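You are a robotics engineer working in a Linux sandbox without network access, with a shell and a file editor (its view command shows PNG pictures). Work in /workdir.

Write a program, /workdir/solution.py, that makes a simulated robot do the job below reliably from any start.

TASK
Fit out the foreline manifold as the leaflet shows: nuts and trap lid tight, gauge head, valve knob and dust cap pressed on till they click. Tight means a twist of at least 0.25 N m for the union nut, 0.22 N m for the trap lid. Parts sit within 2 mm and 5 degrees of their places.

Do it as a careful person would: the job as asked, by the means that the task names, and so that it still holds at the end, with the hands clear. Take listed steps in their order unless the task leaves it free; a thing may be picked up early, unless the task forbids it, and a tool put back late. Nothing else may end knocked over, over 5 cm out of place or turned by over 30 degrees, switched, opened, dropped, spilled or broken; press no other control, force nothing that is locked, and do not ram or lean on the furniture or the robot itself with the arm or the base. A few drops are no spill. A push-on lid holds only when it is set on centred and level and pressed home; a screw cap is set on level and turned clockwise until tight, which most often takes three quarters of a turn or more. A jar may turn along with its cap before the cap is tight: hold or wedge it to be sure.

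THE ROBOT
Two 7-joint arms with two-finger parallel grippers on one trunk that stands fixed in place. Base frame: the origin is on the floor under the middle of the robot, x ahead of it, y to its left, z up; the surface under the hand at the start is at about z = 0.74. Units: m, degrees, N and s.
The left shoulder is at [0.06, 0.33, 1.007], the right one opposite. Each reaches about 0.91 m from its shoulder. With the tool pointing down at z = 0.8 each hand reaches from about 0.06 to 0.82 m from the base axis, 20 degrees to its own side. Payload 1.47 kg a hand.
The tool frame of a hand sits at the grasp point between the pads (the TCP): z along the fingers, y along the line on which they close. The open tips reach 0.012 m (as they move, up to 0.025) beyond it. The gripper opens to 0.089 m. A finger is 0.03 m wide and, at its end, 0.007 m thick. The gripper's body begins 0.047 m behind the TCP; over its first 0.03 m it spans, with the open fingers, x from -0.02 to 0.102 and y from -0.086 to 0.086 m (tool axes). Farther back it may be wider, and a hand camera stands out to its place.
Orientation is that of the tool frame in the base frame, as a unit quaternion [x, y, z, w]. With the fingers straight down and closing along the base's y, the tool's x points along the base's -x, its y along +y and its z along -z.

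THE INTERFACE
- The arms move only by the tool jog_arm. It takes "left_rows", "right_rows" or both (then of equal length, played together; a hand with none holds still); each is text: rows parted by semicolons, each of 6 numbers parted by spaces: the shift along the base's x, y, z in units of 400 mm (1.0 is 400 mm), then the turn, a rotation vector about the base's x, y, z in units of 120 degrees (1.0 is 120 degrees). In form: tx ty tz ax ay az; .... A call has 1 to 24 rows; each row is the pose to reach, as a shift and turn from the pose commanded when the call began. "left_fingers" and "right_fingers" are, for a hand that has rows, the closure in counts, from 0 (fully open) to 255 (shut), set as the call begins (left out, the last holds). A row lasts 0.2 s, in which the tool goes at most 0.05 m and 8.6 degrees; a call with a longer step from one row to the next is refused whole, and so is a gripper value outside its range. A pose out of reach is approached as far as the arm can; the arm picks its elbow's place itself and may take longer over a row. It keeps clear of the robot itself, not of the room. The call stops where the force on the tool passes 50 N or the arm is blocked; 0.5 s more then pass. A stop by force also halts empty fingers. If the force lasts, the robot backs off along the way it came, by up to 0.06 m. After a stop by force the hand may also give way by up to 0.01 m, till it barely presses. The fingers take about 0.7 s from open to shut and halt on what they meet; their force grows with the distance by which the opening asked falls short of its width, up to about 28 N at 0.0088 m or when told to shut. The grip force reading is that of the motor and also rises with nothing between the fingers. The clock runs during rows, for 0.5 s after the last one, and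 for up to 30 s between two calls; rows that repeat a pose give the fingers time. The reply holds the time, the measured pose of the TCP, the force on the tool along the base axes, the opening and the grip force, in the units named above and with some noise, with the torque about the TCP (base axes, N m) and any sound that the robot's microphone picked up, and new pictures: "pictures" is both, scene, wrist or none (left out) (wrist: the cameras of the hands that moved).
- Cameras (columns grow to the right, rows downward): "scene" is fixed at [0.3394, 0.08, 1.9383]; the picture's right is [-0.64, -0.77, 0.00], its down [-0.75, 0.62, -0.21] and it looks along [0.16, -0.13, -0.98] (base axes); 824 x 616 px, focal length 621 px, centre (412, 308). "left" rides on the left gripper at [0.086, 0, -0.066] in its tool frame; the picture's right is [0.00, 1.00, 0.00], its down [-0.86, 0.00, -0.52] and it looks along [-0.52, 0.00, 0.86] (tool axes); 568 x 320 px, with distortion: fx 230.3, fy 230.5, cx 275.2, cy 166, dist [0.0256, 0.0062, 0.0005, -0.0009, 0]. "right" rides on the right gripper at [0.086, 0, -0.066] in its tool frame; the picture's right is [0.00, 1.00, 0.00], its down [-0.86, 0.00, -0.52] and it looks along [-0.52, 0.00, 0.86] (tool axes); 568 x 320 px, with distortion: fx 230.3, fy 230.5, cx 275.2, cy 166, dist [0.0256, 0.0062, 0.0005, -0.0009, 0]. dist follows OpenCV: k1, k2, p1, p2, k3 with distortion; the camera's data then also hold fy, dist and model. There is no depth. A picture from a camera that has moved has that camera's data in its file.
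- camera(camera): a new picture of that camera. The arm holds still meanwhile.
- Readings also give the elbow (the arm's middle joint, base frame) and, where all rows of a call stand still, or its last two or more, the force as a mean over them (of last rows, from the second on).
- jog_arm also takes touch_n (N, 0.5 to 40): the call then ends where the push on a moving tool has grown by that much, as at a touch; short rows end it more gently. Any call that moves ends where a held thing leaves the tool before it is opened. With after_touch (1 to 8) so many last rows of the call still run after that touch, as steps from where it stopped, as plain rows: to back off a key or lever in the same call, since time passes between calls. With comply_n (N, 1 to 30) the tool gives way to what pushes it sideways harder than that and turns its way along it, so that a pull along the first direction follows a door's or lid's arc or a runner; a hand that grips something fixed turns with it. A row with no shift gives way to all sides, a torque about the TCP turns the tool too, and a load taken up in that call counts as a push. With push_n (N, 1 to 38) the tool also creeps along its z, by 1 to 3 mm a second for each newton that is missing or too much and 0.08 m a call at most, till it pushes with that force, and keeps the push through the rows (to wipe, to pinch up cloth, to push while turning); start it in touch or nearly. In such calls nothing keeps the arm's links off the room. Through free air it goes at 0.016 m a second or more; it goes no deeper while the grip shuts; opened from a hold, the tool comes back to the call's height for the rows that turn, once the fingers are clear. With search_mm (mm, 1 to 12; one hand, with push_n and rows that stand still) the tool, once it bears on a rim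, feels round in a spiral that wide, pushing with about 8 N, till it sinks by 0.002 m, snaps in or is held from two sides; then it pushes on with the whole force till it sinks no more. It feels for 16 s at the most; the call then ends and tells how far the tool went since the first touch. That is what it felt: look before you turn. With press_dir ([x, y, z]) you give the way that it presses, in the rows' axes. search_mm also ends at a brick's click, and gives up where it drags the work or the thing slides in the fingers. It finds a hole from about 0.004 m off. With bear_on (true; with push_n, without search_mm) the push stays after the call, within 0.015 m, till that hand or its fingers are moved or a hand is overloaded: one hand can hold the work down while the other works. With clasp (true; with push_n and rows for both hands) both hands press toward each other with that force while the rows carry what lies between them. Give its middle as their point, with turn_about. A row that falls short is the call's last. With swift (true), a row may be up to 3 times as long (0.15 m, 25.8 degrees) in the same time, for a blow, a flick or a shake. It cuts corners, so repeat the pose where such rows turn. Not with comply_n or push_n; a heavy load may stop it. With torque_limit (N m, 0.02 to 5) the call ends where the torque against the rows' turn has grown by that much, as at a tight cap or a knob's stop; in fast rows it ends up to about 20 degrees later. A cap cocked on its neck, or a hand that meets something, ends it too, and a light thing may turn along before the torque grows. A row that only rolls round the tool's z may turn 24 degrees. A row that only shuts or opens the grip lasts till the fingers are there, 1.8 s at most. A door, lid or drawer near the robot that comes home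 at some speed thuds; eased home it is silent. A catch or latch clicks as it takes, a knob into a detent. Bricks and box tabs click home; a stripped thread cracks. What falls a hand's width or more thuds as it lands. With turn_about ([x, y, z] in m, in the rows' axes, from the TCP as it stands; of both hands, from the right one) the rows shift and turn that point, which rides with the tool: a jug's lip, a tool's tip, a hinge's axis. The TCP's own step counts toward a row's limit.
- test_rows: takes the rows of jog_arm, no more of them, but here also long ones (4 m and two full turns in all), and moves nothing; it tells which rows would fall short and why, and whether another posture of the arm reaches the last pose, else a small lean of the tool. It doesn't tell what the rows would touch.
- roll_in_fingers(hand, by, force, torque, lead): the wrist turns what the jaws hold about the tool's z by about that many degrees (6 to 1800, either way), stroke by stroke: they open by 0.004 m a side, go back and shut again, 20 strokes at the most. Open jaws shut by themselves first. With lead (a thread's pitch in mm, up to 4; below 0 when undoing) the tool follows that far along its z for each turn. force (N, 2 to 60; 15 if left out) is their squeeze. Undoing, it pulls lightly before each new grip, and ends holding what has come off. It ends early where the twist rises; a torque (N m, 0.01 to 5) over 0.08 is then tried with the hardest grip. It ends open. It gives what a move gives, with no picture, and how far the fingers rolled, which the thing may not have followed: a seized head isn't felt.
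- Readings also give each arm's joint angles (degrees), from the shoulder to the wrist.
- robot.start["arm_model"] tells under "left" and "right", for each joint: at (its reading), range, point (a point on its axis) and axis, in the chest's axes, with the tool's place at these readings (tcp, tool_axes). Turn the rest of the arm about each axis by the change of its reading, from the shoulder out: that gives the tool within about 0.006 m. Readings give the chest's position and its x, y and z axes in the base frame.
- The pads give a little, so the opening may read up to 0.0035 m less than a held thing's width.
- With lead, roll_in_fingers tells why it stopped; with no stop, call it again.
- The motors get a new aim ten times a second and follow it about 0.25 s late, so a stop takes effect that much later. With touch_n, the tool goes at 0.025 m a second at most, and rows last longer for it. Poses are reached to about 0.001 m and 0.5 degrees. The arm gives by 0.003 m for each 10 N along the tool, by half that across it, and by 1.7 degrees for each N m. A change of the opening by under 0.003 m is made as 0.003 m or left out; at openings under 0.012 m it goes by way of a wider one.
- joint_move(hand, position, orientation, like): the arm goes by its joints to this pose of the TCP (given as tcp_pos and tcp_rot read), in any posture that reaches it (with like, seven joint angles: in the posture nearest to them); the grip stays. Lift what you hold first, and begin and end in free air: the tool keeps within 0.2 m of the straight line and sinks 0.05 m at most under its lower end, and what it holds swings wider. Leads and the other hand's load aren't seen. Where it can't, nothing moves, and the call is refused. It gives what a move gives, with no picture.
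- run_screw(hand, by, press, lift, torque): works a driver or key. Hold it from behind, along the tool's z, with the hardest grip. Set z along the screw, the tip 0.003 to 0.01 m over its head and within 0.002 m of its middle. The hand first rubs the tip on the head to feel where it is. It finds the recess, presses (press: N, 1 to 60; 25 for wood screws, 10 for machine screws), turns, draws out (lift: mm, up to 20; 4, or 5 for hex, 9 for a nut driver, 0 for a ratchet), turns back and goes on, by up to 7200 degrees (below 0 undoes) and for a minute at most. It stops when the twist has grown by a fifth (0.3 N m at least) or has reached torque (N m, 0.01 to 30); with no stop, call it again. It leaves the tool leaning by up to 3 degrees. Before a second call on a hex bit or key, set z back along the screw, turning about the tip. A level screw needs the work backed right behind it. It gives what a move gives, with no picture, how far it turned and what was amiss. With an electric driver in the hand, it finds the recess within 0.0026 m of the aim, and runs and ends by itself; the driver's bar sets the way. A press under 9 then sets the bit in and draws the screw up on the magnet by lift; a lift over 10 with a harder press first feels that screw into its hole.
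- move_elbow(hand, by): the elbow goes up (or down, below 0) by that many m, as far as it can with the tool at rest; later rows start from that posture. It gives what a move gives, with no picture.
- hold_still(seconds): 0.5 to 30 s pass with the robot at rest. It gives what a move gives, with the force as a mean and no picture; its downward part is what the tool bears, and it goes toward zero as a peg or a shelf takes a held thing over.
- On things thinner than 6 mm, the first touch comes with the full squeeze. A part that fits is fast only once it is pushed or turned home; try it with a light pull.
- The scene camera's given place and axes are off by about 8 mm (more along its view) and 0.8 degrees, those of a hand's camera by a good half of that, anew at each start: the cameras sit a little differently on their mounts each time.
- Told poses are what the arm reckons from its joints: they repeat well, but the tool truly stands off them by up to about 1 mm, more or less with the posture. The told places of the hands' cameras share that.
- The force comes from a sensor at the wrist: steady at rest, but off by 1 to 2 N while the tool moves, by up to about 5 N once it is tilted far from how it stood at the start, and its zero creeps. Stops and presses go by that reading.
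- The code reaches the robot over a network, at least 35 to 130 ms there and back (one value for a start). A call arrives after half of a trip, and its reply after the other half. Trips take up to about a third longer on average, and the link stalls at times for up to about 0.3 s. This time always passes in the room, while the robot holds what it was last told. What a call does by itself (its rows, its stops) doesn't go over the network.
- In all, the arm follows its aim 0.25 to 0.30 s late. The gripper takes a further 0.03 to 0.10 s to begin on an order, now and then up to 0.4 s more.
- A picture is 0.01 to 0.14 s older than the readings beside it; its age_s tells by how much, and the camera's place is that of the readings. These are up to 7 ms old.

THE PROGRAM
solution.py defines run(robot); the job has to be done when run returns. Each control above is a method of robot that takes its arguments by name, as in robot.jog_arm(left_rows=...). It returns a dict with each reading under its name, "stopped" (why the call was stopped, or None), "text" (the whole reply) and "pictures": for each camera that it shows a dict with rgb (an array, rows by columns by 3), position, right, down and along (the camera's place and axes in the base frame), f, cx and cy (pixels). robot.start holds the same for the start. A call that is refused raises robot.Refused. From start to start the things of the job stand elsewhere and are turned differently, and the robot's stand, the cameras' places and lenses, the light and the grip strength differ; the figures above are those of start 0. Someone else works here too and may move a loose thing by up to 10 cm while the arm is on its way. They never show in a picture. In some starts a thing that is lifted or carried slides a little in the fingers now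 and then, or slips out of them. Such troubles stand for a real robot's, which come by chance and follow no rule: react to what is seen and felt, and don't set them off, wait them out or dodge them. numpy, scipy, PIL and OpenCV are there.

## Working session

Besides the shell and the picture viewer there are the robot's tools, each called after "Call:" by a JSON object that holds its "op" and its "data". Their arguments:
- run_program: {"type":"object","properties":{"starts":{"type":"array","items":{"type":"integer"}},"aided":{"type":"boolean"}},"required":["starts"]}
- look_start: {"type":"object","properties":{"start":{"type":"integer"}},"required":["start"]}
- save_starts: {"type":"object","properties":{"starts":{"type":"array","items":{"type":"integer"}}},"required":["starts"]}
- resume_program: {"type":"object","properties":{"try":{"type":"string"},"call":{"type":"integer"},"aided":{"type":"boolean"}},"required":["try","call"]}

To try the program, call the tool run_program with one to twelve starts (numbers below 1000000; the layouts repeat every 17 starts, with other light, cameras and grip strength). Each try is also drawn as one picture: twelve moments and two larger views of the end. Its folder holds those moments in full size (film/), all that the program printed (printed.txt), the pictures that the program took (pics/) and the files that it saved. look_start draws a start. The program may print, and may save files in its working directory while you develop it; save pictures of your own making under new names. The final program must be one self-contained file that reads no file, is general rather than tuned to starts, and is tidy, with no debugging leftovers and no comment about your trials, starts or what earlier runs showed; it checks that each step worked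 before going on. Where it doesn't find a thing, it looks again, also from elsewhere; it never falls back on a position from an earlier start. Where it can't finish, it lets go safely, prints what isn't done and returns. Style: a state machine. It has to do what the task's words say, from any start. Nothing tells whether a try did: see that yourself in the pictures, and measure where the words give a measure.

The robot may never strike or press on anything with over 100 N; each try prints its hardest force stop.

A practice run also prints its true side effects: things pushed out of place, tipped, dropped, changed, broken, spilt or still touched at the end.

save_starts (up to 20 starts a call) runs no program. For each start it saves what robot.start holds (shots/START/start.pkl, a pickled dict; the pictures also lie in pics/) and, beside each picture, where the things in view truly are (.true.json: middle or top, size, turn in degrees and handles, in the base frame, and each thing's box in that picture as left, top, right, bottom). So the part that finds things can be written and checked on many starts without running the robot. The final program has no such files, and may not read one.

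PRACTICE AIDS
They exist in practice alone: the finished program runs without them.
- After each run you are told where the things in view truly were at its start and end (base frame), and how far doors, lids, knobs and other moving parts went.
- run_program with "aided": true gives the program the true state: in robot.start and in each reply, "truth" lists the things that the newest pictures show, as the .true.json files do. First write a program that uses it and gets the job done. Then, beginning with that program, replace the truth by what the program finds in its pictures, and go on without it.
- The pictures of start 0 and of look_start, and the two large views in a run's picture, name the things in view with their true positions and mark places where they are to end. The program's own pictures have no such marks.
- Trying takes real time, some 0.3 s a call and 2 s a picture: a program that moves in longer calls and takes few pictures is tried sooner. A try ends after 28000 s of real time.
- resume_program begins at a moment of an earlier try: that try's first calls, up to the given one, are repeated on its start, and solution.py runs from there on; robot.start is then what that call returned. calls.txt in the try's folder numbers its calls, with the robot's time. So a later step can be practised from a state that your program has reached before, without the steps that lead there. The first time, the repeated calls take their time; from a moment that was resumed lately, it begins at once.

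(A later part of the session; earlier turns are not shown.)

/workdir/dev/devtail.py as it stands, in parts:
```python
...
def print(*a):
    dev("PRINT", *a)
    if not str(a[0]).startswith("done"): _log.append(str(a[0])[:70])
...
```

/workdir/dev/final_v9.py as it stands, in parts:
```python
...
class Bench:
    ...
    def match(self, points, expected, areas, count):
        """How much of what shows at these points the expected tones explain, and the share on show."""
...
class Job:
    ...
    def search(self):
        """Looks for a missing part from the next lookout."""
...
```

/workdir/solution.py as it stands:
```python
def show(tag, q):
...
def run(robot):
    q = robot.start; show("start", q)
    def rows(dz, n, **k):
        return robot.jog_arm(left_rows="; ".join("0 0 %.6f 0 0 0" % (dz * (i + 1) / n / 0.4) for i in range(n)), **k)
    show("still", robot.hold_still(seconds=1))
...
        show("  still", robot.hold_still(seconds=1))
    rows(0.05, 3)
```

```bash
cd /workdir; cp dev/final_v9.py solution.py; cat runs/038_start181/printed.txt | cut -c1-330
```

```text
start [0.5437, 0.1865, 0.8245] [0.838, -0.545, 0.0, 0.002] [0.1, -0.7, 0.2] 0.0512 [13.3, 17.8, 3.3, 119.4, -1.2, 42.9, -48.9] None
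t: 413.9
left_tcp_pos: [0.5437, 0.1865, 0.8245]
left_tcp_rot: [0.838, -0.545, 0.0, 0.002]
left_wrist_force: [0.1, -0.7, 0.2]
left_wrist_torque: [0.08, 0.03, -0.01]
left_grip_width: 0.0512
left_grasp_force: 0.0
left_joint angles: [13.3, 17.8, 3.3, 119.4, -1.2, 42.9, -48.9]
left_elbow: [0.1951, 0.2949, 1.2698]
right_tcp_pos: [0.2149, -0.5517, 1.0771]
right_tcp_rot: [0.954, 0.301, 0.0, 0.001]
right_wrist_force: [0.3, 0.2, -0.5]
right_wrist_torque: [-0.04, 0.04, 0.0]
right_grip_width: 0.03
right_grasp_force: 0.0
right_joint angles: [-53.5, -40.8, -0.9, 133.6, -0.7, 87.2, -89.2]
right_elbow: [-0.03
still [0.5437, 0.1865, 0.8247] [0.838, -0.545, 0.0, 0.002] [0.3, -0.8, 0.1] 0.0512 [13.3, 17.8, 3.3, 119.4, -1.2, 42.9, -48.9] None
up [0.5439, 0.186, 0.8363] [0.838, -0.545, 0.0, 0.002] [0.2, -0.6, -0.2] 0.0512 [13.3, 16.6, 3.4, 118.9, -1.1, 44.6, -48.9] None
down 0.001 3 [0.5441, 0.1862, 0.8169] [0.838, -0.546, 0.0, 0.002] [-0.2, -0.9, 0.4] 0.0512 [13.3, 18.7, 3.3, 119.6, -1.3, 41.8, -48.7] None
  still [0.5441, 0.1862, 0.817] [0.838, -0.546, 0.0, 0.002] [0.1, -0.6, 0.2] 0.0512 [13.3, 18.7, 3.3, 119.6, -1.3, 41.8, -48.7] None
up [0.5439, 0.1863, 0.8282] [0.838, -0.545, 0.0, 0.002] [0.2, -0.9, -0.4] 0.0512 [13.2, 17.4, 3.4, 119.3, -1.2, 43.5, -48.8] None
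down 0.001 6 [0.5441, 0.1863, 0.8078] [0.838, -0.546, 0.0, 0.002] [0.3, -0.9, 0.0] 0.0512 [13.2, 19.7, 3.4, 119.8, -1.5, 40.6, -48.7] None
  still [0.5443, 0.1863, 0.8081] [0.838, -0.546, 0.0, 0.002] [0.1, -0.9, 0.1] 0.0512 [13.2, 19.7, 3.4, 119.8, -1.5, 40.6, -48.7] None
up [0.5441, 0.1865, 0.8203] [0.838, -0.545, 0.0, 0.002] [0.3, -0.8, -0.1] 0.0512 [13.1, 18.3, 3.5, 119.5, -1.4, 42.3, -48.7] None
down 0.005 4 [0.5438, 0.1864, 0.8005] [0.838, -0.546, 0.0, 0.002] [0.2, -0.8, 0.0] 0.0512 [13.1, 20.5, 3.5, 120.1, -1.6, 39.5, -48.6] None
  still [0.5438, 0.1864, 0.8008] [0.838, -0.546, 0.0, 0.002] [0.2, -0.7, 0.0] 0.0512 [13.1, 20.5, 3.5, 120.1, -1.6, 39.5, -48.6] None
up [0.5439, 0.1861, 0.8122] [0.838, -0.546, 0.0, 0.002] [0.1, -0.7, -0.3] 0.0512 [13.0, 19.2, 3.6, 119.8, -1.5, 41.2, -48.6] None
down 0.001 3 [0.5436, 0.186, 0.7923] [0.838, -0.546, 0.0, 0.002] [0.3, -0.7, -0.1] 0.0512 [15.4, 21.5, 1.1, 120.3, -0.3, 38.3, -49.5] None
  still [0.5437, 0.186, 0.7925] [0.838, -0.546, 0.0, 0.002] [0.2, -0.5, -0.1] 0.0512 [15.4, 21.5, 1.1, 120.3, -0.3, 38.3, -49.5] None
up [0.544, 0.1857, 0.8042] [0.838, -0.546, 0.0, 0.002] [0.3, -0.7, -0.4] 0.0512 [15.4, 20.2, 1.2, 119.9, -0.3, 40.0, -49.4] None
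down 0.001 1.5 [0.5441, 0.1857, 0.7847] [0.838, -0.546, 0.0, 0.002] [0.2, -0.7, -0.2] 0.0512 [15.3, 22.5, 1.2, 120.3, -0.5, 37.3, -49.4] None
  still [0.5442, 0.1857, 0.7849] [0.838, -0.546, 0.0, 0.002] [0.4, -0.9, -0.1] 0.0512 [15.3, 22.5, 1.2, 120.3, -0.5, 37.3, -49.4] None
```

```bash
cd /workdir; cat > solution.py <<'EOF'
def show(tag, q):
    print(tag, q["left_tcp_pos"], q["left_wrist_force"], q["left_grip_width"], (q.get("stopped") or "")[:70])
def run(robot):
    q = robot.start; show("start", q)
    def rows(dz, n, **k):
        return robot.jog_arm(left_rows="; ".join("0 0 %.6f 0 0 0" % (dz * (i + 1) / n / 0.4) for i in range(n)), **k)
    show("still", robot.hold_still(seconds=1))
    for pace, touch in ((0.001, 3), (0.001, 6), (0.001, 1.5)):
        q = rows(0.008, 3); q = rows(0, 2); show("up", q)
        n = int(0.018 / pace); q = rows(-0.018, n, touch_n=touch); show("down %s %s" % (pace, touch), q)
        show("  still", robot.hold_still(seconds=1))
    rows(0.05, 3)
EOF
python - <<'EOF'
import numpy as np
print('tip reach', np.sqrt(0.055**2-(0.0512/2-0.009)**2)-0.03)
EOF
```

```text
tip reach 0.022435102746156607
```

Call:
{"op": "resume_program", "data": {"try": "037_start181", "call": 244}}

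```text
start 181: the program ran to its end; ended at 445 s after 14 calls; force stops 0; side effects: none; picture: runs/039_start181/film.png
truly, at the start (base frame, m): small centring ring middle [0.534, -0.055, 0.745], turned 45.0 degrees; gauge tube middle [0.579, -0.312, 0.766], turned -119.0 degrees; small centring ring middle [0.579, 0.282, 0.745], turned 10.0 degrees; valve housing middle [0.707, 0.189, 0.763], turned -113.0 degrees; small centring ring middle [0.545, 0.187, 0.745], turned -160.0 degrees; blanking stopper middle [0.448, -0.267, 0.756], turned 157.0 degrees; small centring ring middle [0.711, 0.037, 0.745], turned -122.0 degrees; hose nozzle middle [0.714, -0.043, 0.765], turned -133.0 degrees; drying cartridge middle [0.509, 0.318, 0.763], turned 71.0 degrees; large centring ring middle [0.474, 0.4, 0.745], turned 126.0 degrees; union nut middle [0.607, 0.441, 0.752], turned -167.0 degrees; union nut middle [0.514, 0.069, 0.752], turned -147.0 degrees; union nut middle [0.47, 0.211, 0.752], turned -54.0 degrees; union nut middle [0.418, 0.06, 0.752], turned 36.0 degrees; gauge head middle [0.464, -0.043, 0.758], turned 50.0 degrees; valve knob middle [0.451, -0.13, 0.748], turned -177.0 degrees
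truly, at the end (base frame, m): small centring ring middle [0.625, 0.326, 0.745], turned 150.0 degrees; gauge tube middle [0.579, -0.312, 0.766], turned -119.0 degrees; small centring ring middle [0.625, 0.1, 0.792], turned 24.0 degrees; valve housing middle [0.707, 0.189, 0.763], turned -113.0 degrees; small centring ring middle [0.545, 0.187, 0.745], turned -160.0 degrees; blanking stopper middle [0.448, -0.267, 0.756], turned 157.0 degrees; small centring ring middle [0.711, 0.037, 0.745], turned -122.0 degrees; hose nozzle middle [0.714, -0.043, 0.765], turned -133.0 degrees; drying cartridge middle [0.626, 0.182, 0.798], turned 12.0 degrees; large centring ring middle [0.625, 0.182, 0.81], turned 136.0 degrees; union nut middle [0.607, 0.441, 0.752], turned -167.0 degrees; union nut middle [0.514, 0.069, 0.752], turned -147.0 degrees; union nut middle [0.47, 0.211, 0.752], turned -54.0 degrees; union nut middle [0.418, 0.06, 0.752], turned 36.0 degrees; gauge head middle [0.464, -0.043, 0.758], turned 50.0 degrees; valve knob middle [0.451, -0.13, 0.748], turned -177.0 degrees
start [0.5442, 0.1882, 0.7658] [0.3, -0.7, 0.1] 0.0512 
still [0.5441, 0.1881, 0.766] [0.2, -0.5, 0.3] 0.0512 
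up [0.5443, 0.1876, 0.7743] [0.1, -0.8, -0.1] 0.0512 
down 0.001 3 [0.5443, 0.1875, 0.7654] [0.3, -0.7, 0.2] 0.0512 stopped in row 11 (left hand): the force on the tool changed by as muc
  still [0.5443, 0.1875, 0.7654] [0.3, -0.6, 0.1] 0.0512 
up [0.544, 0.1876, 0.7733] [0.3, -0.9, -0.3] 0.0512 
down 0.001 6 [0.5445, 0.1877, 0.7651] [-0.1, -0.6, 0.5] 0.0512 stopped in row 13 (left hand): the force on the tool changed by as muc
  still [0.5445, 0.1876, 0.7651] [0.1, -0.4, 0.4] 0.0512 
up [0.5443, 0.1873, 0.7731] [0.2, -0.8, -0.3] 0.0512 
down 0.001 1.5 [0.5447, 0.1877, 0.7653] [0.0, -0.7, 0.2] 0.0512 stopped in row 10 (left hand): the force on the tool changed by as muc
  still [0.5447, 0.1876, 0.7654] [-0.1, -0.9, 0.0] 0.0512
```

```bash
cd /workdir; cp dev/final_v9.py solution.py; cd dev; cat > k5.py <<'EOF'
import glob,re,sys,numpy as np
rows=[]
for run in sys.argv[1:]:
  for d in sorted(glob.glob(f'../runs/{run}_start*')):
    side=None; V={'left':[],'right':[]}
    for l in open(d+'/log.txt'):
        m=re.match(r' *(\d+) +[\d.]+ (\w+) (.*)',l)
        if not m: continue
        if m[2]=='CHOSE': side=re.search(r'port (left|right)',m[3])[1]; low='cartridge' not in m[3]; tilt=float(re.search(r'tilt (\S+)',m[3])[1])
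        if m[2]=='LEVEL' and low and tilt==0: V[side].append((float(m[3].split()[0])-0.74)*1e3)
    for s,v in V.items():
        if len(v)>2: rows.append((np.median(v),min(v),max(v),d[-12:],s))
rows.sort(); a=np.array([r[:3] for r in rows]); print(len(rows),'median pct',np.percentile(a[:,0],[0,5,50,95,100]).round(1),'sd',a[:,0].std().round(2),'max',np.sort(a[:,2])[-6:].round(1),'min',np.sort(a[:,1])[:6].round(1))
for r in rows[:3]+rows[-5:]: print(np.round(r[:3],1),r[3:])
EOF
python k5.py 024 025 026 031 032 036
```

```text
130 median pct [-0.7 -0.1  0.3  0.8  1.5] sd 0.33 max [1.7 1.8 1.9 2.1 3.1 3.1] min [-1.6 -1.  -0.9 -0.8 -0.7 -0.6]
[-0.7 -1.   0. ] ('024_start106', 'right')
[-0.5 -0.9 -0.2] ('026_start128', 'right')
[-0.5 -0.8 -0.1] ('025_start122', 'left')
[1.2 0.7 1.4] ('026_start139', 'left')
[1.2 0.7 1.8] ('031_start143', 'right')
[1.2 1.  1.5] ('032_start157', 'right')
[1.4 1.1 2.1] ('026_start132', 'right')
[1.5 1.3 3.1] ('024_start102', 'left')
```

```bash
cd /workdir; md5sum solution.py dev/final_v9.py; grep -n "a finger met" -B40 -A25 dev/src/g_job.py
```

```text
3486256c545ed5529db623c3adb5236c  solution.py
3486256c545ed5529db623c3adb5236c  dev/final_v9.py
459-            self.remember(old)
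460-        if not seen and sum(alike(old, body) for body in self.refuted) < 2:
461-            self.lose(old)
462-            self.refuted.append(old)
463-            raise Trouble(f"the {old.kind} is not where it was seen")
464-        body, yaw = seen[0] if seen else old, grip.pose.yaw
465-        if body.lying:
466-            yaw += wrap(4 * (bearing(body.axis) - yaw)) / 4
467-        self.grip = (body.axis @ old.axis > 0.9 and abs(body.lean - old.lean) < 5
468-                     and try_grip(arm, body, self.terrain(body), yaw, grip.pose.tilt, grip.later_tilt))
469-        dev("AGAIN", ((body.middle - old.middle) * 1e3).round(1), self.grip and round(self.grip.clearance * 1e3, 1))  #dev
470-        if self.grip and self.grip.clearance > 0.6 * min(grip.clearance, 0.01):
471-            return self.take
472-        self.remember(body)
473-        return self.choose
474-
475-    # ------------------------------------------------------------ states: taking and carrying
476-
477-    def shut_on(self, body, width):
478-        """Grips a part, which the fingers centre between them."""
479-        arm = self.arm
480-        opening, closing = arm.opening, arm.axes[:, 1]
481-        most = body.breadth(closing) if abs(body.axis @ closing) > 0.7 else width
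482-        arm.set_fingers(0.0)
483-        reached = arm.opening
484-        if not width - 2.5 * MM < reached < most + 2.5 * MM:
485-            arm.set_fingers(opening)
486-            raise Trouble(f"the fingers shut to {reached / MM:.0f} mm on the {body.kind}")
487-        arm.take_up(body.moved(closing * ((arm.position - body.middle) @ closing)))
488-
489-    def take(self):
490-        """Feels the bench beside the part and grips the part at a known height over it."""
491-        grip, arm, rise = self.grip, self.arm, 0.0
492-        self.spurned.append((arm, grip.pose))
493-        travel(arm, grip.above, self.terrain(), grip.opening)
494-        self.lose(grip.body)
495-        lowest = grip.pose.at_height(BENCH + tip_drop(arm.opening, grip.pose.tilt))
496-        if arm.feel_down(lowest, 3 * MM) if grip.low_down else arm.slide(grip.pose, 5 * MM, touch_n=4):
497-            rise = arm.position[2] - lowest.position[2]
498-            if rise > 3.3 * MM:
499:                raise Trouble(f"a finger met something over the {grip.body.kind}")
500-        dev("LEVEL", round(BENCH + rise, 4), arm.read("wrist_force"), (arm.position - grip.pose.position).round(4))  #dev
501-        arm.go(grip.pose.shifted(UP * rise), 0.015)
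502-        self.shut_on(grip.body.moved(UP * rise), grip.width)
503-        dev("HELD", grip.body.kind, "w %.4f" % arm.opening, (arm.load.base * 1e3).round(1))  #dev
504-        sabotage(self)  #dev
505-        self.spurned.pop()
506-        self.level, self.proud = BENCH + rise, None
507-        return self.set_down if self.relay else self.carry
508-
509-    def over_port(self, height, offset=(0.0, 0.0), yaw=None):
510-        """The pose that holds the part's bottom at this height over its port's rim."""
511-        arm = self.arm
512-        offset = np.add(offset, self.stems.get(self.task.port, 0.0))
513-        pose = Pose(arm.rims[self.task.port] + [*offset, height], arm.pose.yaw if yaw is None else yaw)
514-        return pose.shifted(-pose.axes @ arm.load.base)
515-
516-    def carry(self):
517-        rim = self.arm.rims[self.task.port]
518-        clear = self.stack_top(self.task.port) - rim[2] + 0.02
519-        travel(self.arm, self.over_port(clear, yaw=self.port_yaw(rim)), self.terrain())
520-        return self.seat
521-
522-    def roomy_spots(self, radius):
523-        """Spots of the work area with room for a part, the handiest first."""
524-        area, spots = self.work_area(), disc_grid(self.manifold.origin, 0.5, 0.018)
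--
783-        shifts, freedoms = disc_grid(0, 0.022, MM), np.concatenate([LEVEL * 2 * MM, RISE * MM, TIP * 0.1])
784-        _, seated = fit_edges(view, Body(task.kind, rim + UP * way.seat), LEVEL * MM, 2 * MM, others)
785-        guesses = [Body(task.kind, rim + UP * way.entry).moved(0, turn) for turn in [0 * UP, *circle(0.2, 6)]]
786-        body, quality = max((fit_edges(view, guess.moved(shifts[view.match_edges(guess, shifts).argmax()]),
787-                                       freedoms, 0, others) for guess in guesses), key=lambda fit: fit[1])
788-        dev("ASTRAY", task.kind, ((body.base - rim) * 1e3).round(1), "lean %.1f q %.2f seated %.2f" % (body.lean, quality, seated))  #dev
789-        if quality < max(0.36, seated + 0.06) or (apart(body.middle, rim) < 4.5 * MM and body.lean < 11):
790-            return self.gauge
791-        task.tries += 2
792-        task.body, task.astray = Body(task.kind, np.append(body.middle[:2], rim[2] + way.entry)), True
793-        return self.take_off
794-
795-    def gauge(self):
796-        """Feels how high a doubtful part stands on its port, and goes on by that."""
797-        task, way = self.task, FITS[self.task.kind]
798-        self.arm.clicked, depth = False, self.feel_top()
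799-        self.arm.go(self.arm.pose.shifted(UP * 0.012), 0.01)
800-        if depth is None:
801-            self.lose(task.body)
802-            self.upset.add(task.kind)
803-            task.body, task.fast = None, False
804-            for port in PORTS:
805-                self.doubt_port(port)
806-            raise Trouble(f"the {task.kind} is not on its port")
807-        if depth < way.home + 1.4 * MM and task.fast == bool(way.torque or way.pressed):
808-            return self.tick_off
809-        task.tries += 2
810-        task.body = Body(task.kind, self.arm.rims[task.port] + UP * (depth - 0.7 * MM))
811-        if way.torque and way.is_on(depth):
812-            return self.screw
813-        return self.press if way.pressed and depth < way.entry + 0.5 * MM else self.take_off
814-
815-    def take_off(self):
816-        """Takes a part that does not sit right off its port again."""
817-        arm, task, body = self.arm, self.task, self.task.body
818-        self.grip = Grip(arm, body, grip_pose(body, arm.pose.yaw, 0), HOLDS[task.kind].width,
819-                         opening=2 * body.shape.radius + 0.014)
820-        arm.go(self.grip.pose.at_height(arm.position[2]), opening=self.grip.opening)
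821-        arm.set_fingers(self.grip.opening)
822-        if arm.slide(self.grip.pose, 3 * MM, touch_n=4) and arm.position[2] > self.grip.pose.position[2] + 2 * MM:
823:            raise Trouble(f"a finger met something beside the {task}")
824-        self.shut_on(body, self.grip.width)
825-        task.body, task.astray, task.fast = None, False, False
826-        self.upset.add(task.kind)
827-        self.proud = 0.0
828-        self.draw_off()
829-        return self.set_down
830-
831-    def tick_off(self):
832-        self.task.done = True
833-        print(f"done: {self.task}")
834-        return self.choose
835-
836-    # ------------------------------------------------------------ setbacks and the end
837-
838-    def recover(self, trouble):
839-        """Counts a setback and picks the state that makes it good."""
840-        self.task.tries += 1
841-        if not self.calibrated:
842-            return self.calibrate if self.manifold else self.find_work
843-        if isinstance(trouble, Dropped):
844-            self.note_drop(self.arm.held)
845-            self.arm.load = None
846-        return self.set_down if self.arm.load else self.choose
847-
848-    def note_drop(self, body):
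```

```bash
cd /workdir/dev; grep -n "rims\|\.level\|bench_level" src/*.py; wc -l ../solution.py; ls src
```

```text
src/d_find.py:47:    """Finds the row of four dark bores in bright rims; returns it with the contrast of its bores."""
src/e_arm.py:63:        self.rims = {}
src/f_plan.py:333:    """Where the middles of the small ports' rims show in a view."""
src/g_job.py:106:        self.level, self.relay, self.proud = BENCH, False, None
src/g_job.py:248:        return [arm for arm in self.arms if port in arm.rims]
src/g_job.py:272:        """Learns how each camera sits, and where each hand finds the rims of its ports."""
src/g_job.py:274:            if not arm.rims and arm.calibrations < 3 and any(self.serves(arm, port) for port in PORTS):
src/g_job.py:321:            arm.rims[port] = np.append(middle[:2], height)
src/g_job.py:322:            dev("PORT", port, arm.rims[port], [(((b.base - socket.base)[:2] * 1e3).round(2).tolist(), round(q, 2)) for b, q in fits])  #dev
src/g_job.py:353:        return grip.cost + 3 * (grip.arm is not self.arm) + 30 * (not grip.arm.rims) + 12 * failures
src/g_job.py:358:        tolls = {arm: 15 + 3 * task.tries * (body.upright and task.port not in arm.rims) for arm in self.arms}
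src/g_job.py:440:            self.use(min(self.arms, key=lambda arm: apart(arm.shoulder, spot) + (not arm.rims)
src/g_job.py:506:        self.level, self.proud = BENCH + rise, None
src/g_job.py:513:        pose = Pose(arm.rims[self.task.port] + [*offset, height], arm.pose.yaw if yaw is None else yaw)
src/g_job.py:517:        rim = self.arm.rims[self.task.port]
src/g_job.py:568:        body, clings = arm.held, self.judge_misfit(arm.held.foot[2] - self.level)
src/g_job.py:597:        return float(self.arm.held.base[2] - self.arm.rims[self.task.port][2])
src/g_job.py:617:        dev("SEAT", self.task.kind, (offset * 1e3).round(1), "depth %.1f" % (self.depth() * 1e3), ((arm.held.base - arm.rims[self.task.port])[:2] * 1e3).round(2))  #dev
src/g_job.py:623:                dev("FELT", "depth %.1f" % (self.depth() * 1e3), ((arm.held.base - arm.rims[self.task.port])[:2] * 1e3).round(2), outcome)  #dev
src/g_job.py:663:        rim = arm.rims[task.port]
src/g_job.py:706:        kind, rim = self.task.kind, self.arm.rims[self.task.port]
src/g_job.py:748:        rim = arm.rims[task.port]
src/g_job.py:760:        task, rim = self.task, self.arm.rims[self.task.port]
src/g_job.py:782:        (view, others), rim = self.view_port(), self.arm.rims[task.port]
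src/g_job.py:810:        task.body = Body(task.kind, self.arm.rims[task.port] + UP * (depth - 0.7 * MM))
2436 ../solution.py
a_head.py
b_shapes.py
c_view.py
d_find.py
e_arm.py
f_plan.py
g_job.py
```

```bash
cd /workdir/dev; sed -n 90,125p src/g_job.py; sed -n 245,420p src/g_job.py; grep -n "def feel_down" -A32 src/e_arm.py; grep -n "def try_grip" -A45 src/f_plan.py; grep -n "low_down" src/*.py
```

```text
    """

    def __init__(self, robot):
        readings = dict(robot.start)
        self.robot = robot
        self.arms = [Arm(robot, side, readings) for side in ("right", "left")]
        self.tasks = [Task(*entry) for entry in LEAFLET_STEPS]
        self.manifold = self.leaflet = self.clutter = None
        self.overviews, self.calibrated = [], False
        self.scene_eye = np.array(readings["pictures"]["scene"]["position"])
        self.scene_marks, self.scene_correction = [], np.zeros(6)
        self.loose, self.footprint = [], []
        self.upset, self.elusive, self.lookouts = set(), set(), {}
        self.spurned, self.barred, self.refuted = [], [], []
        self.stems = {}
        self.arm, self.task, self.grip = None, self.tasks[0], None
        self.level, self.relay, self.proud = BENCH, False, None

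    def run(self, first=None):
        state = self.find_work
        state = first or state  #dev
        while state and self.task.tries <= TRIES:
            dev("STATE", state.__name__, self.task, self.arm and self.arm.side)  #dev
            try:
                state = state()
            except (Trouble, self.robot.Refused) as trouble:
                print(f"setback: {trouble}")
                state = self.recover(trouble)
        self.finish()

    # ------------------------------------------------------------ what is known

    @property
    def open_tasks(self):
        return [task for task in self.tasks if not task.done]

        return stretches[arm] < max(0.615, min(stretches.values()) + 0.004)

    def servers(self, port):
        return [arm for arm in self.arms if port in arm.rims]

    # ------------------------------------------------------------ states: finding the work

    def find_work(self):
        views = [self.scene()]
        manifold, contrast = find_manifold(views[0])
        lookouts = [(arm, y, twist) for twist in (140, -100) for y in (0.1, 0.35) for arm in self.arms]
        while contrast < 0.9 and lookouts:
            arm, y, twist = lookouts.pop(0)
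            self.use(arm)
            arm.parked = False
            arm.jump(arm.within_reach(np.array([0.5, y * np.sign(arm.shoulder[1]), BENCH + 0.32]), twist))
            views.append(arm.look())
            manifold, contrast = max((manifold, contrast), find_manifold(views[-1]), key=lambda pair: pair[1])
        if contrast < 0.6:
            print("the manifold is not to be seen")
            return None
        self.manifold, self.leaflet, self.clutter = manifold, find_leaflet(views, manifold), Clutter(manifold)
        dev("MANIFOLD", manifold, contrast, self.leaflet)  #dev
        self.overviews, self.scene_marks = views, bore_marks(views[0], manifold, 4 * MM)
        return self.calibrate

    def calibrate(self):
        """Learns how each camera sits, and where each hand finds the rims of its ports."""
        for arm in sorted(self.arms, key=lambda arm: apart(arm.shoulder, self.manifold.origin)):
            if not arm.rims and arm.calibrations < 3 and any(self.serves(arm, port) for port in PORTS):
                arm.calibrations += 1
                self.calibrate_arm(arm)
        for port in PORTS:
            if not self.servers(port):
                print(f"no hand reaches the {port} port")
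                return None
        self.scene_correction = adjust(self.scene_marks, self.manifold, (0.007, 0.008), [1e-5] * 4)[0]
        self.overviews[0].correct(self.scene_correction)
        self.leaflet = find_leaflet(self.overviews, self.manifold)
        dev("LEAFLET", self.leaflet, self.scene_correction)  #dev
        self.survey(self.overviews[0], self.manifold.origin, 0.66)
        self.footprint = [s.body.foot for s in self.loose if s.worth > 1.05]
        self.calibrated = True
        return self.choose

    def calibrate_arm(self, arm):
        self.use(arm)
        nearest = min(SMALL_PORTS, key=lambda port: apart(self.manifold.socket(port).base, arm.shoulder))
        anchor = self.manifold.at(0, np.clip(PORTS[nearest], -0.1, 0.02), 0.17 + 0.02 * arm.calibrations)
        doubt, views, marks = (0.004, 0.006), [], []
        for twist in np.array([110, 0, -110]) * (1 if arm.wrist_angle > 0 else -1):
            travel(arm, arm.within_reach(anchor, twist), self.terrain(), 0.085)
            views.append(arm.look())
            guess, contrast = find_manifold(views[-1], self.manifold)
            if contrast > 0.45:
                marks += bore_marks(views[-1], guess, 5 * MM)
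        correction, placed, miss = adjust(marks, self.manifold, doubt, (0.02, 0.02, 0.001, 1.5))
        dev("CAL1", arm.side, len(marks), miss, correction, placed)  #dev
        if len(marks) < 4 or miss > 1:
            raise Trouble(f"the {arm.side} camera does not show the ports clearly")
        self.manifold = Manifold(np.append(placed.origin[:2], BENCH), placed.angle)
        self.overviews += views
        felt = {port: self.feel_port(port) for port in PORTS if self.serves(arm, port)}
        rise = np.mean([height - self.manifold.socket(port).top for port, (_, height) in felt.items()])
        placed = Manifold(self.manifold.origin + UP * rise, placed.angle)
        views = views + [view for pair, _ in felt.values() for view in pair]
        for search in (5 * MM, 2.5 * MM, 2.5 * MM):
            for view in views:
                view.correct(correction)
            marks = [mark for view in views for mark in bore_marks(view, placed, search)]
            correction, placed, miss = adjust(marks, placed, doubt, (0.005, 0.005, 0.0001, 0.5))
        for port, (pair, height) in felt.items():
            socket = placed.socket(port)
            fits = [fit_edges(view, socket, LEVEL * 2 * MM, 2 * MM) for view in pair]
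            clear = min(quality for _, quality in fits) > 0.25
            middle = np.mean([body.base for body, _ in fits], 0) if clear else socket.base
            arm.rims[port] = np.append(middle[:2], height)
            dev("PORT", port, arm.rims[port], [(((b.base - socket.base)[:2] * 1e3).round(2).tolist(), round(q, 2)) for b, q in fits])  #dev
        dev("CAL2", arm.side, len(marks), miss, correction, placed)  #dev
        arm.correction = correction
        self.manifold = Manifold(np.append(placed.origin[:2], BENCH), placed.angle)

    def feel_port(self, port):
        """Views of a port from two opposite sides, whose errors cancel, and the felt height of its rim."""
        arm, socket = self.arm, self.manifold.socket(port)
        top, opening = np.append(socket.base[:2], socket.top), 2 * socket.shape.radius - 0.013
        pose = Pose(top + UP * 0.06, arm.aim(top) + (90 if arm.wrist_angle > 0 else -90))
        travel(arm, pose, self.terrain(), 0.07)
        views = [arm.look()]
        arm.roll(-2 * arm.twist(pose))
        views.append(arm.look())
        touch = Pose(top + UP * tip_reach(opening), arm.pose.yaw)
        arm.go(touch.shifted(UP * 0.008), 0.015, opening=opening)
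        if not arm.feel_down(touch, 4 * MM):
            raise Trouble(f"the rim of the {port} port is not where it seemed")
        return views, arm.position[2] - tip_reach(arm.opening)

    # ------------------------------------------------------------ states: choosing and finding a part

    def onward_grips(self, task, body, terrain):
        """The grips that bring a part on: straight to its port, or toward upright if it is upset."""
        if body.upright:
            return [grip for arm in self.servers(task.port) for grip in grips(arm, body, terrain, [0])]
        return [grip for arm in self.arms for grip in turning_grips(arm, body, terrain)]

    def price(self, grip):
        failures = sum(arm is grip.arm and apart(pose.position, grip.pose.position) < 0.03
                       and abs(wrap(pose.yaw - grip.pose.yaw)) < 35 for arm, pose in self.spurned)
        return grip.cost + 3 * (grip.arm is not self.arm) + 30 * (not grip.arm.rims) + 12 * failures

    def relays(self, task, body):
        """Options of price, task, grip and whether the part is set down on the bench again."""
        terrain = self.terrain(body)
        tolls = {arm: 15 + 3 * task.tries * (body.upright and task.port not in arm.rims) for arm in self.arms}
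        return [(self.price(grip) + tolls[arm], task, grip, True)
                for arm in self.arms for grip in grips(arm, body, terrain, TILTS)]

    def step_options(self, tasks):
        """The options for the parts of one step, as far as the first task that has a good one."""
        options = []
        for task in tasks:
            for body in self.sightings(task.kind):
                way = 10 * apart(body.middle, self.manifold.socket(task.port).base)
                found = [(self.price(grip), task, grip, not body.upright)
                         for grip in self.onward_grips(task, body, self.terrain(body))]
                if not any(option[0] < 18 for option in found):
                    found += self.relays(task, body)
                options += [(price + way, *rest) for price, *rest in found]
            if any(option[0] < 12 for option in options):
                break
        return options

    def early_options(self):
        """The options for fetching a part that the fitted manifold would shut in."""
        for task in self.open_tasks:
            for body in self.sightings(task.kind) * (task.tries < 2):
                terrain = self.terrain(body, finished=True)
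                if not any(grip.clearance > 7 * MM
                           for arm in self.arms for grip in grips(arm, body, terrain, TILTS)):
                    options = self.relays(task, body)
                    if options:
                        return options
        return []

    def clearing_options(self, body):
        """The options for moving away the parts that stand next to one."""
        return [option for task in self.open_tasks for other in self.sightings(task.kind)
                if 0 < apart(other.middle, body.middle) < 0.085 for option in self.relays(task, other)]

    def choose(self):
        """Picks the next part of the leaflet's present step, and the hand and grip for it."""
        checkpoint(self)  #dev
        if not self.open_tasks:
            return None
        for self.task in self.open_tasks:
            if self.task.body:
                return self.examine
        tasks = [task for task in self.open_tasks if task.step == self.open_tasks[0].step]
        for self.task in tasks:
            if len(self.sightings(self.task.kind)) < len(self.wanted(self.task.kind)):
                return self.search
            self.lookouts.pop(self.task.kind, None)
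        body = self.sightings(self.task.kind)[0]
        before_fittings = tasks[0].step == 4 and len(tasks) == len(SMALL_PORTS)
        options = ((before_fittings and self.early_options()) or self.step_options(tasks)
                   or self.clearing_options(body))
        if not options:
            self.lose(body)
            raise Trouble(f"no hand can get at the {body.kind}")
        _, self.task, self.grip, self.relay = min(options, key=lambda option: option[0])
        self.task.tries += 1
        dev("CHOSE", self.task, self.grip.arm.side, self.grip.body.foot.round(4), "lean %.0f yaw %.0f tilt %.0f clr %.1f cost %.1f" % (self.grip.body.lean, self.grip.pose.yaw, self.grip.pose.tilt, self.grip.clearance * 1e3, self.grip.cost), "relay" * self.relay, self.grip.later_tilt)  #dev
        return self.approach

    def search(self):
        """Looks for a missing part from the next lookout."""
261:    def feel_down(self, pose, beyond=3 * MM):
262-        """Comes down on something that should be touched at this pose; returns whether it was."""
263-        if self.position[2] > pose.position[2] + 4.5 * MM:
264-            if self.slide(pose.shifted(UP * 3.5 * MM), 5 * MM, touch_n=4):
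265-                return True
266-        return bool(self.slide(pose.shifted(-UP * beyond), MM, touch_n=3))
267-
268-    def push(self, pose, limit, enough=lambda force: False):
269-        """Pushes from a light touch down toward a pose, giving way sideways; then eases off.
270-
271-        It ends at a limit of force, or at a force that is enough. Returns the height that the TCP got to.
272-        """
273-        wound, calm = np.zeros(3), self.read("wrist_force")
274-        for _ in range(60):
275-            before, force = self.position, self.read("wrist_force") - calm
276-            shift, turn = self.step_to(pose)
277-            dev("PUSH", force.round(1), (shift * 1e3).round(1), (wound * 1e3).round(1), self.clicked)  #dev
278-            if force[2] > limit or shift[2] > -0.3 * MM or wound[2] < -0.035 or enough(force[2]):
279-                break
280-            shift = np.append((0.6 * shift[:2] + 0.12 * MM * force[:2]).clip(-MM, MM), -1.5 * MM)
281-            if self.send([(shift, turn / 2)]):
282-                wound = np.zeros(3)
283-                break
284-            wound += shift - (self.position - before)
285-        height = float(self.position[2])
286-        self.send([(-wound * share, np.zeros(3)) for share in (0.33, 0.67, 1, 1)])
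287-        return height
193:def try_grip(arm, body, terrain, yaw, tilt, later_tilt):
194-    """The best grip at this yaw and tilt, or None where the arm cannot make one."""
195-    plain, found = plain_grip(arm, body, yaw, tilt, later_tilt), []
196-    if plain is None or not arm.lifts_from(plain.pose):
197-        return None
198-    closing = plain.pose.axes[:, 1]
199-    wide = body.breadth(closing) if plain.low_down or not body.upright else plain.width
200-    for shift, play in itertools.product(grip_shifts(plain), (0.016, 0.009)):
201-        grip = replace(plain, pose=plain.pose.shifted(shift), opening=wide + play, raised=shift[2] > 0)
202-        lowest = grip.pose.at_height(BENCH + tip_drop(grip.opening, tilt)) if grip.low_down else grip.pose
203-        grip.clearance = hand_clearance(arm, lowest, skin_of(grip.opening), terrain)
204-        if grip.clearance > 2.5 * MM:
205-            grip.cost = (60 * MM / min(grip.clearance, 0.016) + abs(tilt) * (0.3 if tilt == later_tilt else 0.05)
206-                         + max(abs(arm.twist(grip.pose)) - 110, 0) / 12 + abs(wrap(yaw - arm.pose.yaw)) / 120
207-                         + 1.5 * (play < 0.012) + 0.7 * np.hypot(*shift[:2]) / MM + 2 * grip.raised
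208-                         + 8 * (abs(body.axis @ closing) > 0.7))
209-            found.append(grip)
210-        if grip.clearance > 8 * MM:
211-            break
212-    return min(found, key=lambda grip: grip.cost, default=None)
213-
214-
215-def grip_yaws(arm, body, step, lying_step):
216-    if body.lying:
217-        return bearing(body.axis) + np.arange(0, 360, lying_step)
218-    return arm.aim(body.middle) + np.arange(-140, 141, step)
219-
220-
221-def grips(arm, body, terrain, tilts):
222-    """The ways to take a part at the least tilt that allows a good one, the best first."""
223-    found = []
224-    for tilt in tilts:
225-        senses = (1, -1) if 0 < tilt <= 30 and not body.upright else (1,)
226-        found += filter(None, (try_grip(arm, body, terrain, yaw, sense * tilt, sense * tilt)
227-                               for sense in senses for yaw in grip_yaws(arm, body, 10, 90)))
228-        if any(grip.clearance > 8 * MM for grip in found):
229-            break
230-    return sorted(found, key=lambda grip: grip.cost)
231-
232-
233-def turning_grips(arm, body, terrain):
234-    """The ways to take an upset part so that a change of the hand's tilt turns it toward upright."""
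235-    shape, now, found = body.shape, round(body.lean), []
236-    for low in (0, -15, -30):
237-        for high in {45, 62, *(low + now - rest for rest in shape.rests if 30 < now - rest < 60)}:
238-            lean = abs(now - high + low)
src/f_plan.py:148:    def low_down(self):
src/f_plan.py:199:    wide = body.breadth(closing) if plain.low_down or not body.upright else plain.width
src/f_plan.py:202:        lowest = grip.pose.at_height(BENCH + tip_drop(grip.opening, tilt)) if grip.low_down else grip.pose
src/g_job.py:496:        if arm.feel_down(lowest, 3 * MM) if grip.low_down else arm.slide(grip.pose, 5 * MM, touch_n=4):
```

```bash
cd /workdir; ls -d runs/* 2>/dev/null | tail; ls; find . -name printed.txt | grep 181 | head
```

```text
runs/037_start180
runs/037_start181
runs/037_start182
runs/037_start183
runs/037_start184
runs/037_start185
runs/037_start186
runs/037_start187
runs/038_start181
runs/039_start181
dev
pics
runs
shots
solution.py
start0
./runs/039_start181/printed.txt
./runs/037_start181/printed.txt
./runs/038_start181/printed.txt
```

```bash
cd /workdir; cat runs/037_start181/printed.txt | head -70; head -c 3000 runs/037_start181/calls.txt; echo; cat runs/039_start181/printed.txt | head -40; ls runs/037_start181; sed -n 140,160p dev/src/f_plan.py
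```

```text
done: drying cartridge on the trap port
done: large ring on the trap port
done: small ring on the gauge port
setback: the small ring on the vent port does not go on
setback: a finger met something over the small ring
setback: a finger met something over the small ring
setback: a finger met something over the small ring
setback: a finger met something over the small ring
setback: a finger met something over the small ring
setback: a finger met something over the small ring
done: small ring on the vent port
setback: a finger met something over the small ring
setback: a finger met something over the small ring
done: small ring on the spare port
done: small ring on the pump port
done: blanking stopper on the spare port
setback: a finger met something over the valve housing
setback: a finger met something over the valve housing
done: valve housing on the vent port
setback: a finger met something over the gauge tube
done: gauge tube on the gauge port
setback: a finger met something over the hose nozzle
done: hose nozzle on the pump port
setback: a finger met something over the union nut
done: union nut on the gauge port
done: union nut on the vent port
done: union nut on the spare port
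setback: a finger met something over the trap lid
done: trap lid on the trap port
setback: a finger met something over the union nut
setback: a finger met something over the union nut
setback: a finger met something over the union nut
setback: a finger met something over the union nut
setback: a finger met something over the union nut
setback: a finger met something over the union nut
setback: a finger met something over the union nut
setback: a finger met something over the union nut
setback: a finger met something over the union nut
setback: a finger met something over the union nut
setback: a finger met something over the union nut
setback: a finger met something over the union nut
setback: a finger met something over the union nut
setback: a finger met something over the union nut
setback: a finger met something over the union nut
not done: union nut on the pump port
not done: gauge head on the gauge port
not done: valve knob on the vent port
not done: dust cap on the pump port
1 3.5 s joint_move
2 6.7 s joint_move
3 6.8 s camera
4 11.3 s joint_move
5 13.9 s jog_arm
6 14.8 s jog_arm
7 18.9 s jog_arm
8 19.7 s jog_arm
9 23.9 s jog_arm
10 24.7 s jog_arm
11 27.3 s jog_arm
12 28.1 s jog_arm
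13 30.8 s jog_arm
14 31.6 s jog_arm
15 32.8 s jog_arm
16 33.6 s jog_arm
17 35.3 s jog_arm
18 36.4 s jog_arm
19 38.6 s jog_arm
20 39.4 s jog_arm
21 41.8 s jog_arm
22 42.7 s jog_arm
23 43.9 s jog_arm
24 44.7 s jog_arm
25 46.1 s jog_arm
26 47.5 s jog_arm
27 48.4 s jog_arm
28 50.8 s jog_arm
29 51.6 s jog_arm
30 52.9 s jog_arm
31 53.7 s jog_arm
32 55.1 s jog_arm
33 58.8 s jog_arm
34 61.0 s jog_arm
35 63.3 s joint_move
36 66.5 s joint_move
37 69.0 s jog_arm
38 69.9 s jog_arm
39 74.0 s jog_arm
40 74.9 s jog_arm
41 79.1 s jog_arm
42 79.9 s jog_arm
43 81.9 s jog_arm
44 82.8 s jog_arm
45 85.2 s jog_arm
46 86.0 s jog_arm
47 87.3 s jog_arm
48 88.3 s jog_arm
49 90.3 s jog_arm
50 91.4 s jog_arm
51 92.9 s jog_arm
52 93.8 s jog_arm
53 96.2 s jog_arm
54 97.0 s jog_arm
55 98.3 s jog_arm
56 99.1 s jog_arm
57 101.0 s jog_arm
58 102.0 s jog_arm
59 103.4 s jog_arm
60 104.3 s jog_arm
61 106.7 s jog_arm
62 107.5 s jog_arm
63 108.8 s jog_arm
64 109.6 s jog_arm
65 111.5 s jog_arm
66 122.0 s jog_arm
67 124.4 s jog_arm
68 126.8 s joint_move
69 128.6 s joint_move
70 130.7 s jog_arm
71 131.7 s jog_arm
72 132.5 s jog_arm
73 137.0 s jog_arm
74 138.8 s jog_arm
75 139.9 s jog_arm
76 140.9 s jog_arm
77 142.3 s jog_arm
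78 145.0 s jog_arm
79 146.0 s jog_arm
80 147.0 s jog_arm
81 148.1 s jog_arm
82 150.9 s jog_arm
83 151.8 s jog_arm
84 152.6 s jog_arm
85 153.4 s jog_arm
86 154.3 s jog_arm
87 155.1 s jog_arm
88 155.9 s jog_arm
89 156.8 s jog_arm
90 157.6 s jog_arm
91 158.4 s jog_arm
92 159.2 s jog_arm
93 160.0 s jog_arm
94 160.9 s jog_arm
95 161.7 s jog_arm
96 162.6 s jog_arm
97 164.0 s jog_arm
98 165.1 s jog_arm
99 166.5 s jog_arm
100 167.3 s jog_arm
101 168.3 s jog_arm
102 170.0 s jog_arm
103 171.2 s jog_arm
104 172.0 s jog_arm
105 172.8 s jog_arm
106 173.7 s jog_arm
107 174.5 s jog_arm
108 175.3 s jog_arm
109 176.1 s jog_arm
110 177.0 s jog_arm
111 177.8 s jog_arm
112 178.6 s jog_arm
113 179.4 s jog_arm
114 180.2 s jog_arm
115 181.1 s jog_arm
116 181.9 s jog_arm
117 182.7 s jog_arm
118 183.6 s jog_arm
119 184.5 s jog_arm
120 185.3 s jog_arm
121 186.1 s jog_arm
122 186.9 s jog_arm
123 187.8 s jog_arm
124 188.6 s jog_arm
125 189.4 s jog_arm
126 190.3 s jog_arm
127 191.1 s jog_arm
128 191.9 s jog_arm
129 192.8 s jog_arm
130 194.2 s jog_arm
131 195.4 s jog_arm
132 196.4 s jog_arm
133 197.9 s jog_arm
134 198.7 s jog_arm
135 202.2 s jog_arm
136 203.2 s jog_arm
137 204.0 s jog_arm
138 208.4 s jog_arm
139 211.4 s jog_arm
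140 212.8 s jog_arm
141 213.8 s jog_arm
142 215.6 s jog_arm
143 217.0 s jog_arm
144 219.3 s jog_arm
145 220.5 s jog_arm
146 221.7 s jog_arm
147 222.9 s jog_arm
148 225.6 s jog_arm
149 226.7 s jog_arm
150 227.9 s jog_arm
151 228.9 s jog_arm
152 229.7 s jog_arm
153 233.7 s jog_arm
154 234.7 s jog_arm
155 235.6 s jog_arm
156 239.6 s jog_arm
157 242.7 s jog_arm
158 244
start [0.5442, 0.1882, 0.7658] [0.3, -0.7, 0.1] 0.0512 
still [0.5441, 0.1881, 0.766] [0.2, -0.5, 0.3] 0.0512 
up [0.5443, 0.1876, 0.7743] [0.1, -0.8, -0.1] 0.0512 
down 0.001 3 [0.5443, 0.1875, 0.7654] [0.3, -0.7, 0.2] 0.0512 stopped in row 11 (left hand): the force on the tool changed by as muc
  still [0.5443, 0.1875, 0.7654] [0.3, -0.6, 0.1] 0.0512 
up [0.544, 0.1876, 0.7733] [0.3, -0.9, -0.3] 0.0512 
down 0.001 6 [0.5445, 0.1877, 0.7651] [-0.1, -0.6, 0.5] 0.0512 stopped in row 13 (left hand): the force on the tool changed by as muc
  still [0.5445, 0.1876, 0.7651] [0.1, -0.4, 0.4] 0.0512 
up [0.5443, 0.1873, 0.7731] [0.2, -0.8, -0.3] 0.0512 
down 0.001 1.5 [0.5447, 0.1877, 0.7653] [0.0, -0.7, 0.2] 0.0512 stopped in row 10 (left hand): the force on the tool changed by as muc
  still [0.5447, 0.1876, 0.7654] [-0.1, -0.9, 0.0] 0.0512 
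calls.txt
film
film.png
pics
printed.txt
solution.py
    raised: bool = False

    @property
    def above(self):
        """The pose over it with the finger tips higher than any loose part."""
        return self.pose.at_height(BENCH + HOVER + tip_drop(self.opening, self.pose.tilt))

    @property
    def low_down(self):
        """Whether the tips come so near the bench that they feel for it first."""
        return not self.raised and (not self.body.upright or HOLDS[self.body.kind].low < 0.02)


def hidden_share(body, pose, terrain):
    """How much of a part the manifold hides from the camera of a hand at this pose."""
    points = body.middle + np.concatenate([circle(body.shape.radius, 8) + UP * z * body.shape.height
                                           for z in (-0.4, 0.2)])
    return float(np.any([block.hides(points, pose.carry(CAMERA)) for block in terrain.screens], 0).mean())


def hand_clearance(arm, pose, skin, terrain):
```

```bash
cd /workdir; cat > /tmp/lv.py <<'E'
import glob,re,numpy as np
rows=[]
for f in sorted(glob.glob('runs/03[0-6]_*/printed.txt')):
    side=None; lv={'left':[],'right':[]}; ports={'left':[],'right':[]}; cs=None
    for l in open(f):
        m=re.search(r'CAL1 (left|right)',l)
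        if m: cs=m.group(1)
        m=re.search(r'PORT (.*?) \[\s*([-\d.e]+)\s+([-\d.e]+)\s+([-\d.e]+)\s*\]',l)
        if m and cs: ports[cs].append((m.group(1),float(m.group(4))))
        m=re.search(r'STATE \S+ .* (left|right)\s*$',l)
        if m: side=m.group(1)
        m=re.search(r'LEVEL ([\d.]+)',l)
        if m and side: lv[side].append(float(m.group(1))-0.74)
    for s in lv:
        if lv[s] and ports[s]:
            print(f.split('/')[1],s,'lvl med %.1f max %.1f n %d'%(np.median(lv[s])*1e3,max(lv[s])*1e3,len(lv[s])),[(p,round(h,4)) for p,h in ports[s]])
E
python /tmp/lv.py | tail -50
```

```text
(no output)
```

```bash
cd /workdir; grep -h "PORT\|LEVEL\|CAL1" runs/036_start164/printed.txt | head -20; grep -h STATE runs/036_start164/printed.txt | head -5; ls runs/036_start164
```

```text
calls.log
calls.txt
ckpt_133.pkl
ckpt_151.pkl
ckpt_169.pkl
ckpt_185.pkl
ckpt_201.pkl
ckpt_221.pkl
ckpt_240.pkl
ckpt_257.pkl
ckpt_274.pkl
ckpt_294.pkl
ckpt_312.pkl
ckpt_333.pkl
ckpt_337.pkl
ckpt_361.pkl
ckpt_378.pkl
ckpt_442.pkl
ckpt_493.pkl
ckpt_545.pkl
ckpt_562.pkl
ckpt_614.pkl
ckpt_629.pkl
ckpt_66.pkl
ckpt_691.pkl
ckpt_735.pkl
ckpt_777.pkl
ckpt_819.pkl
film
film.png
log.txt
pics
printed.txt
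solution.py
```

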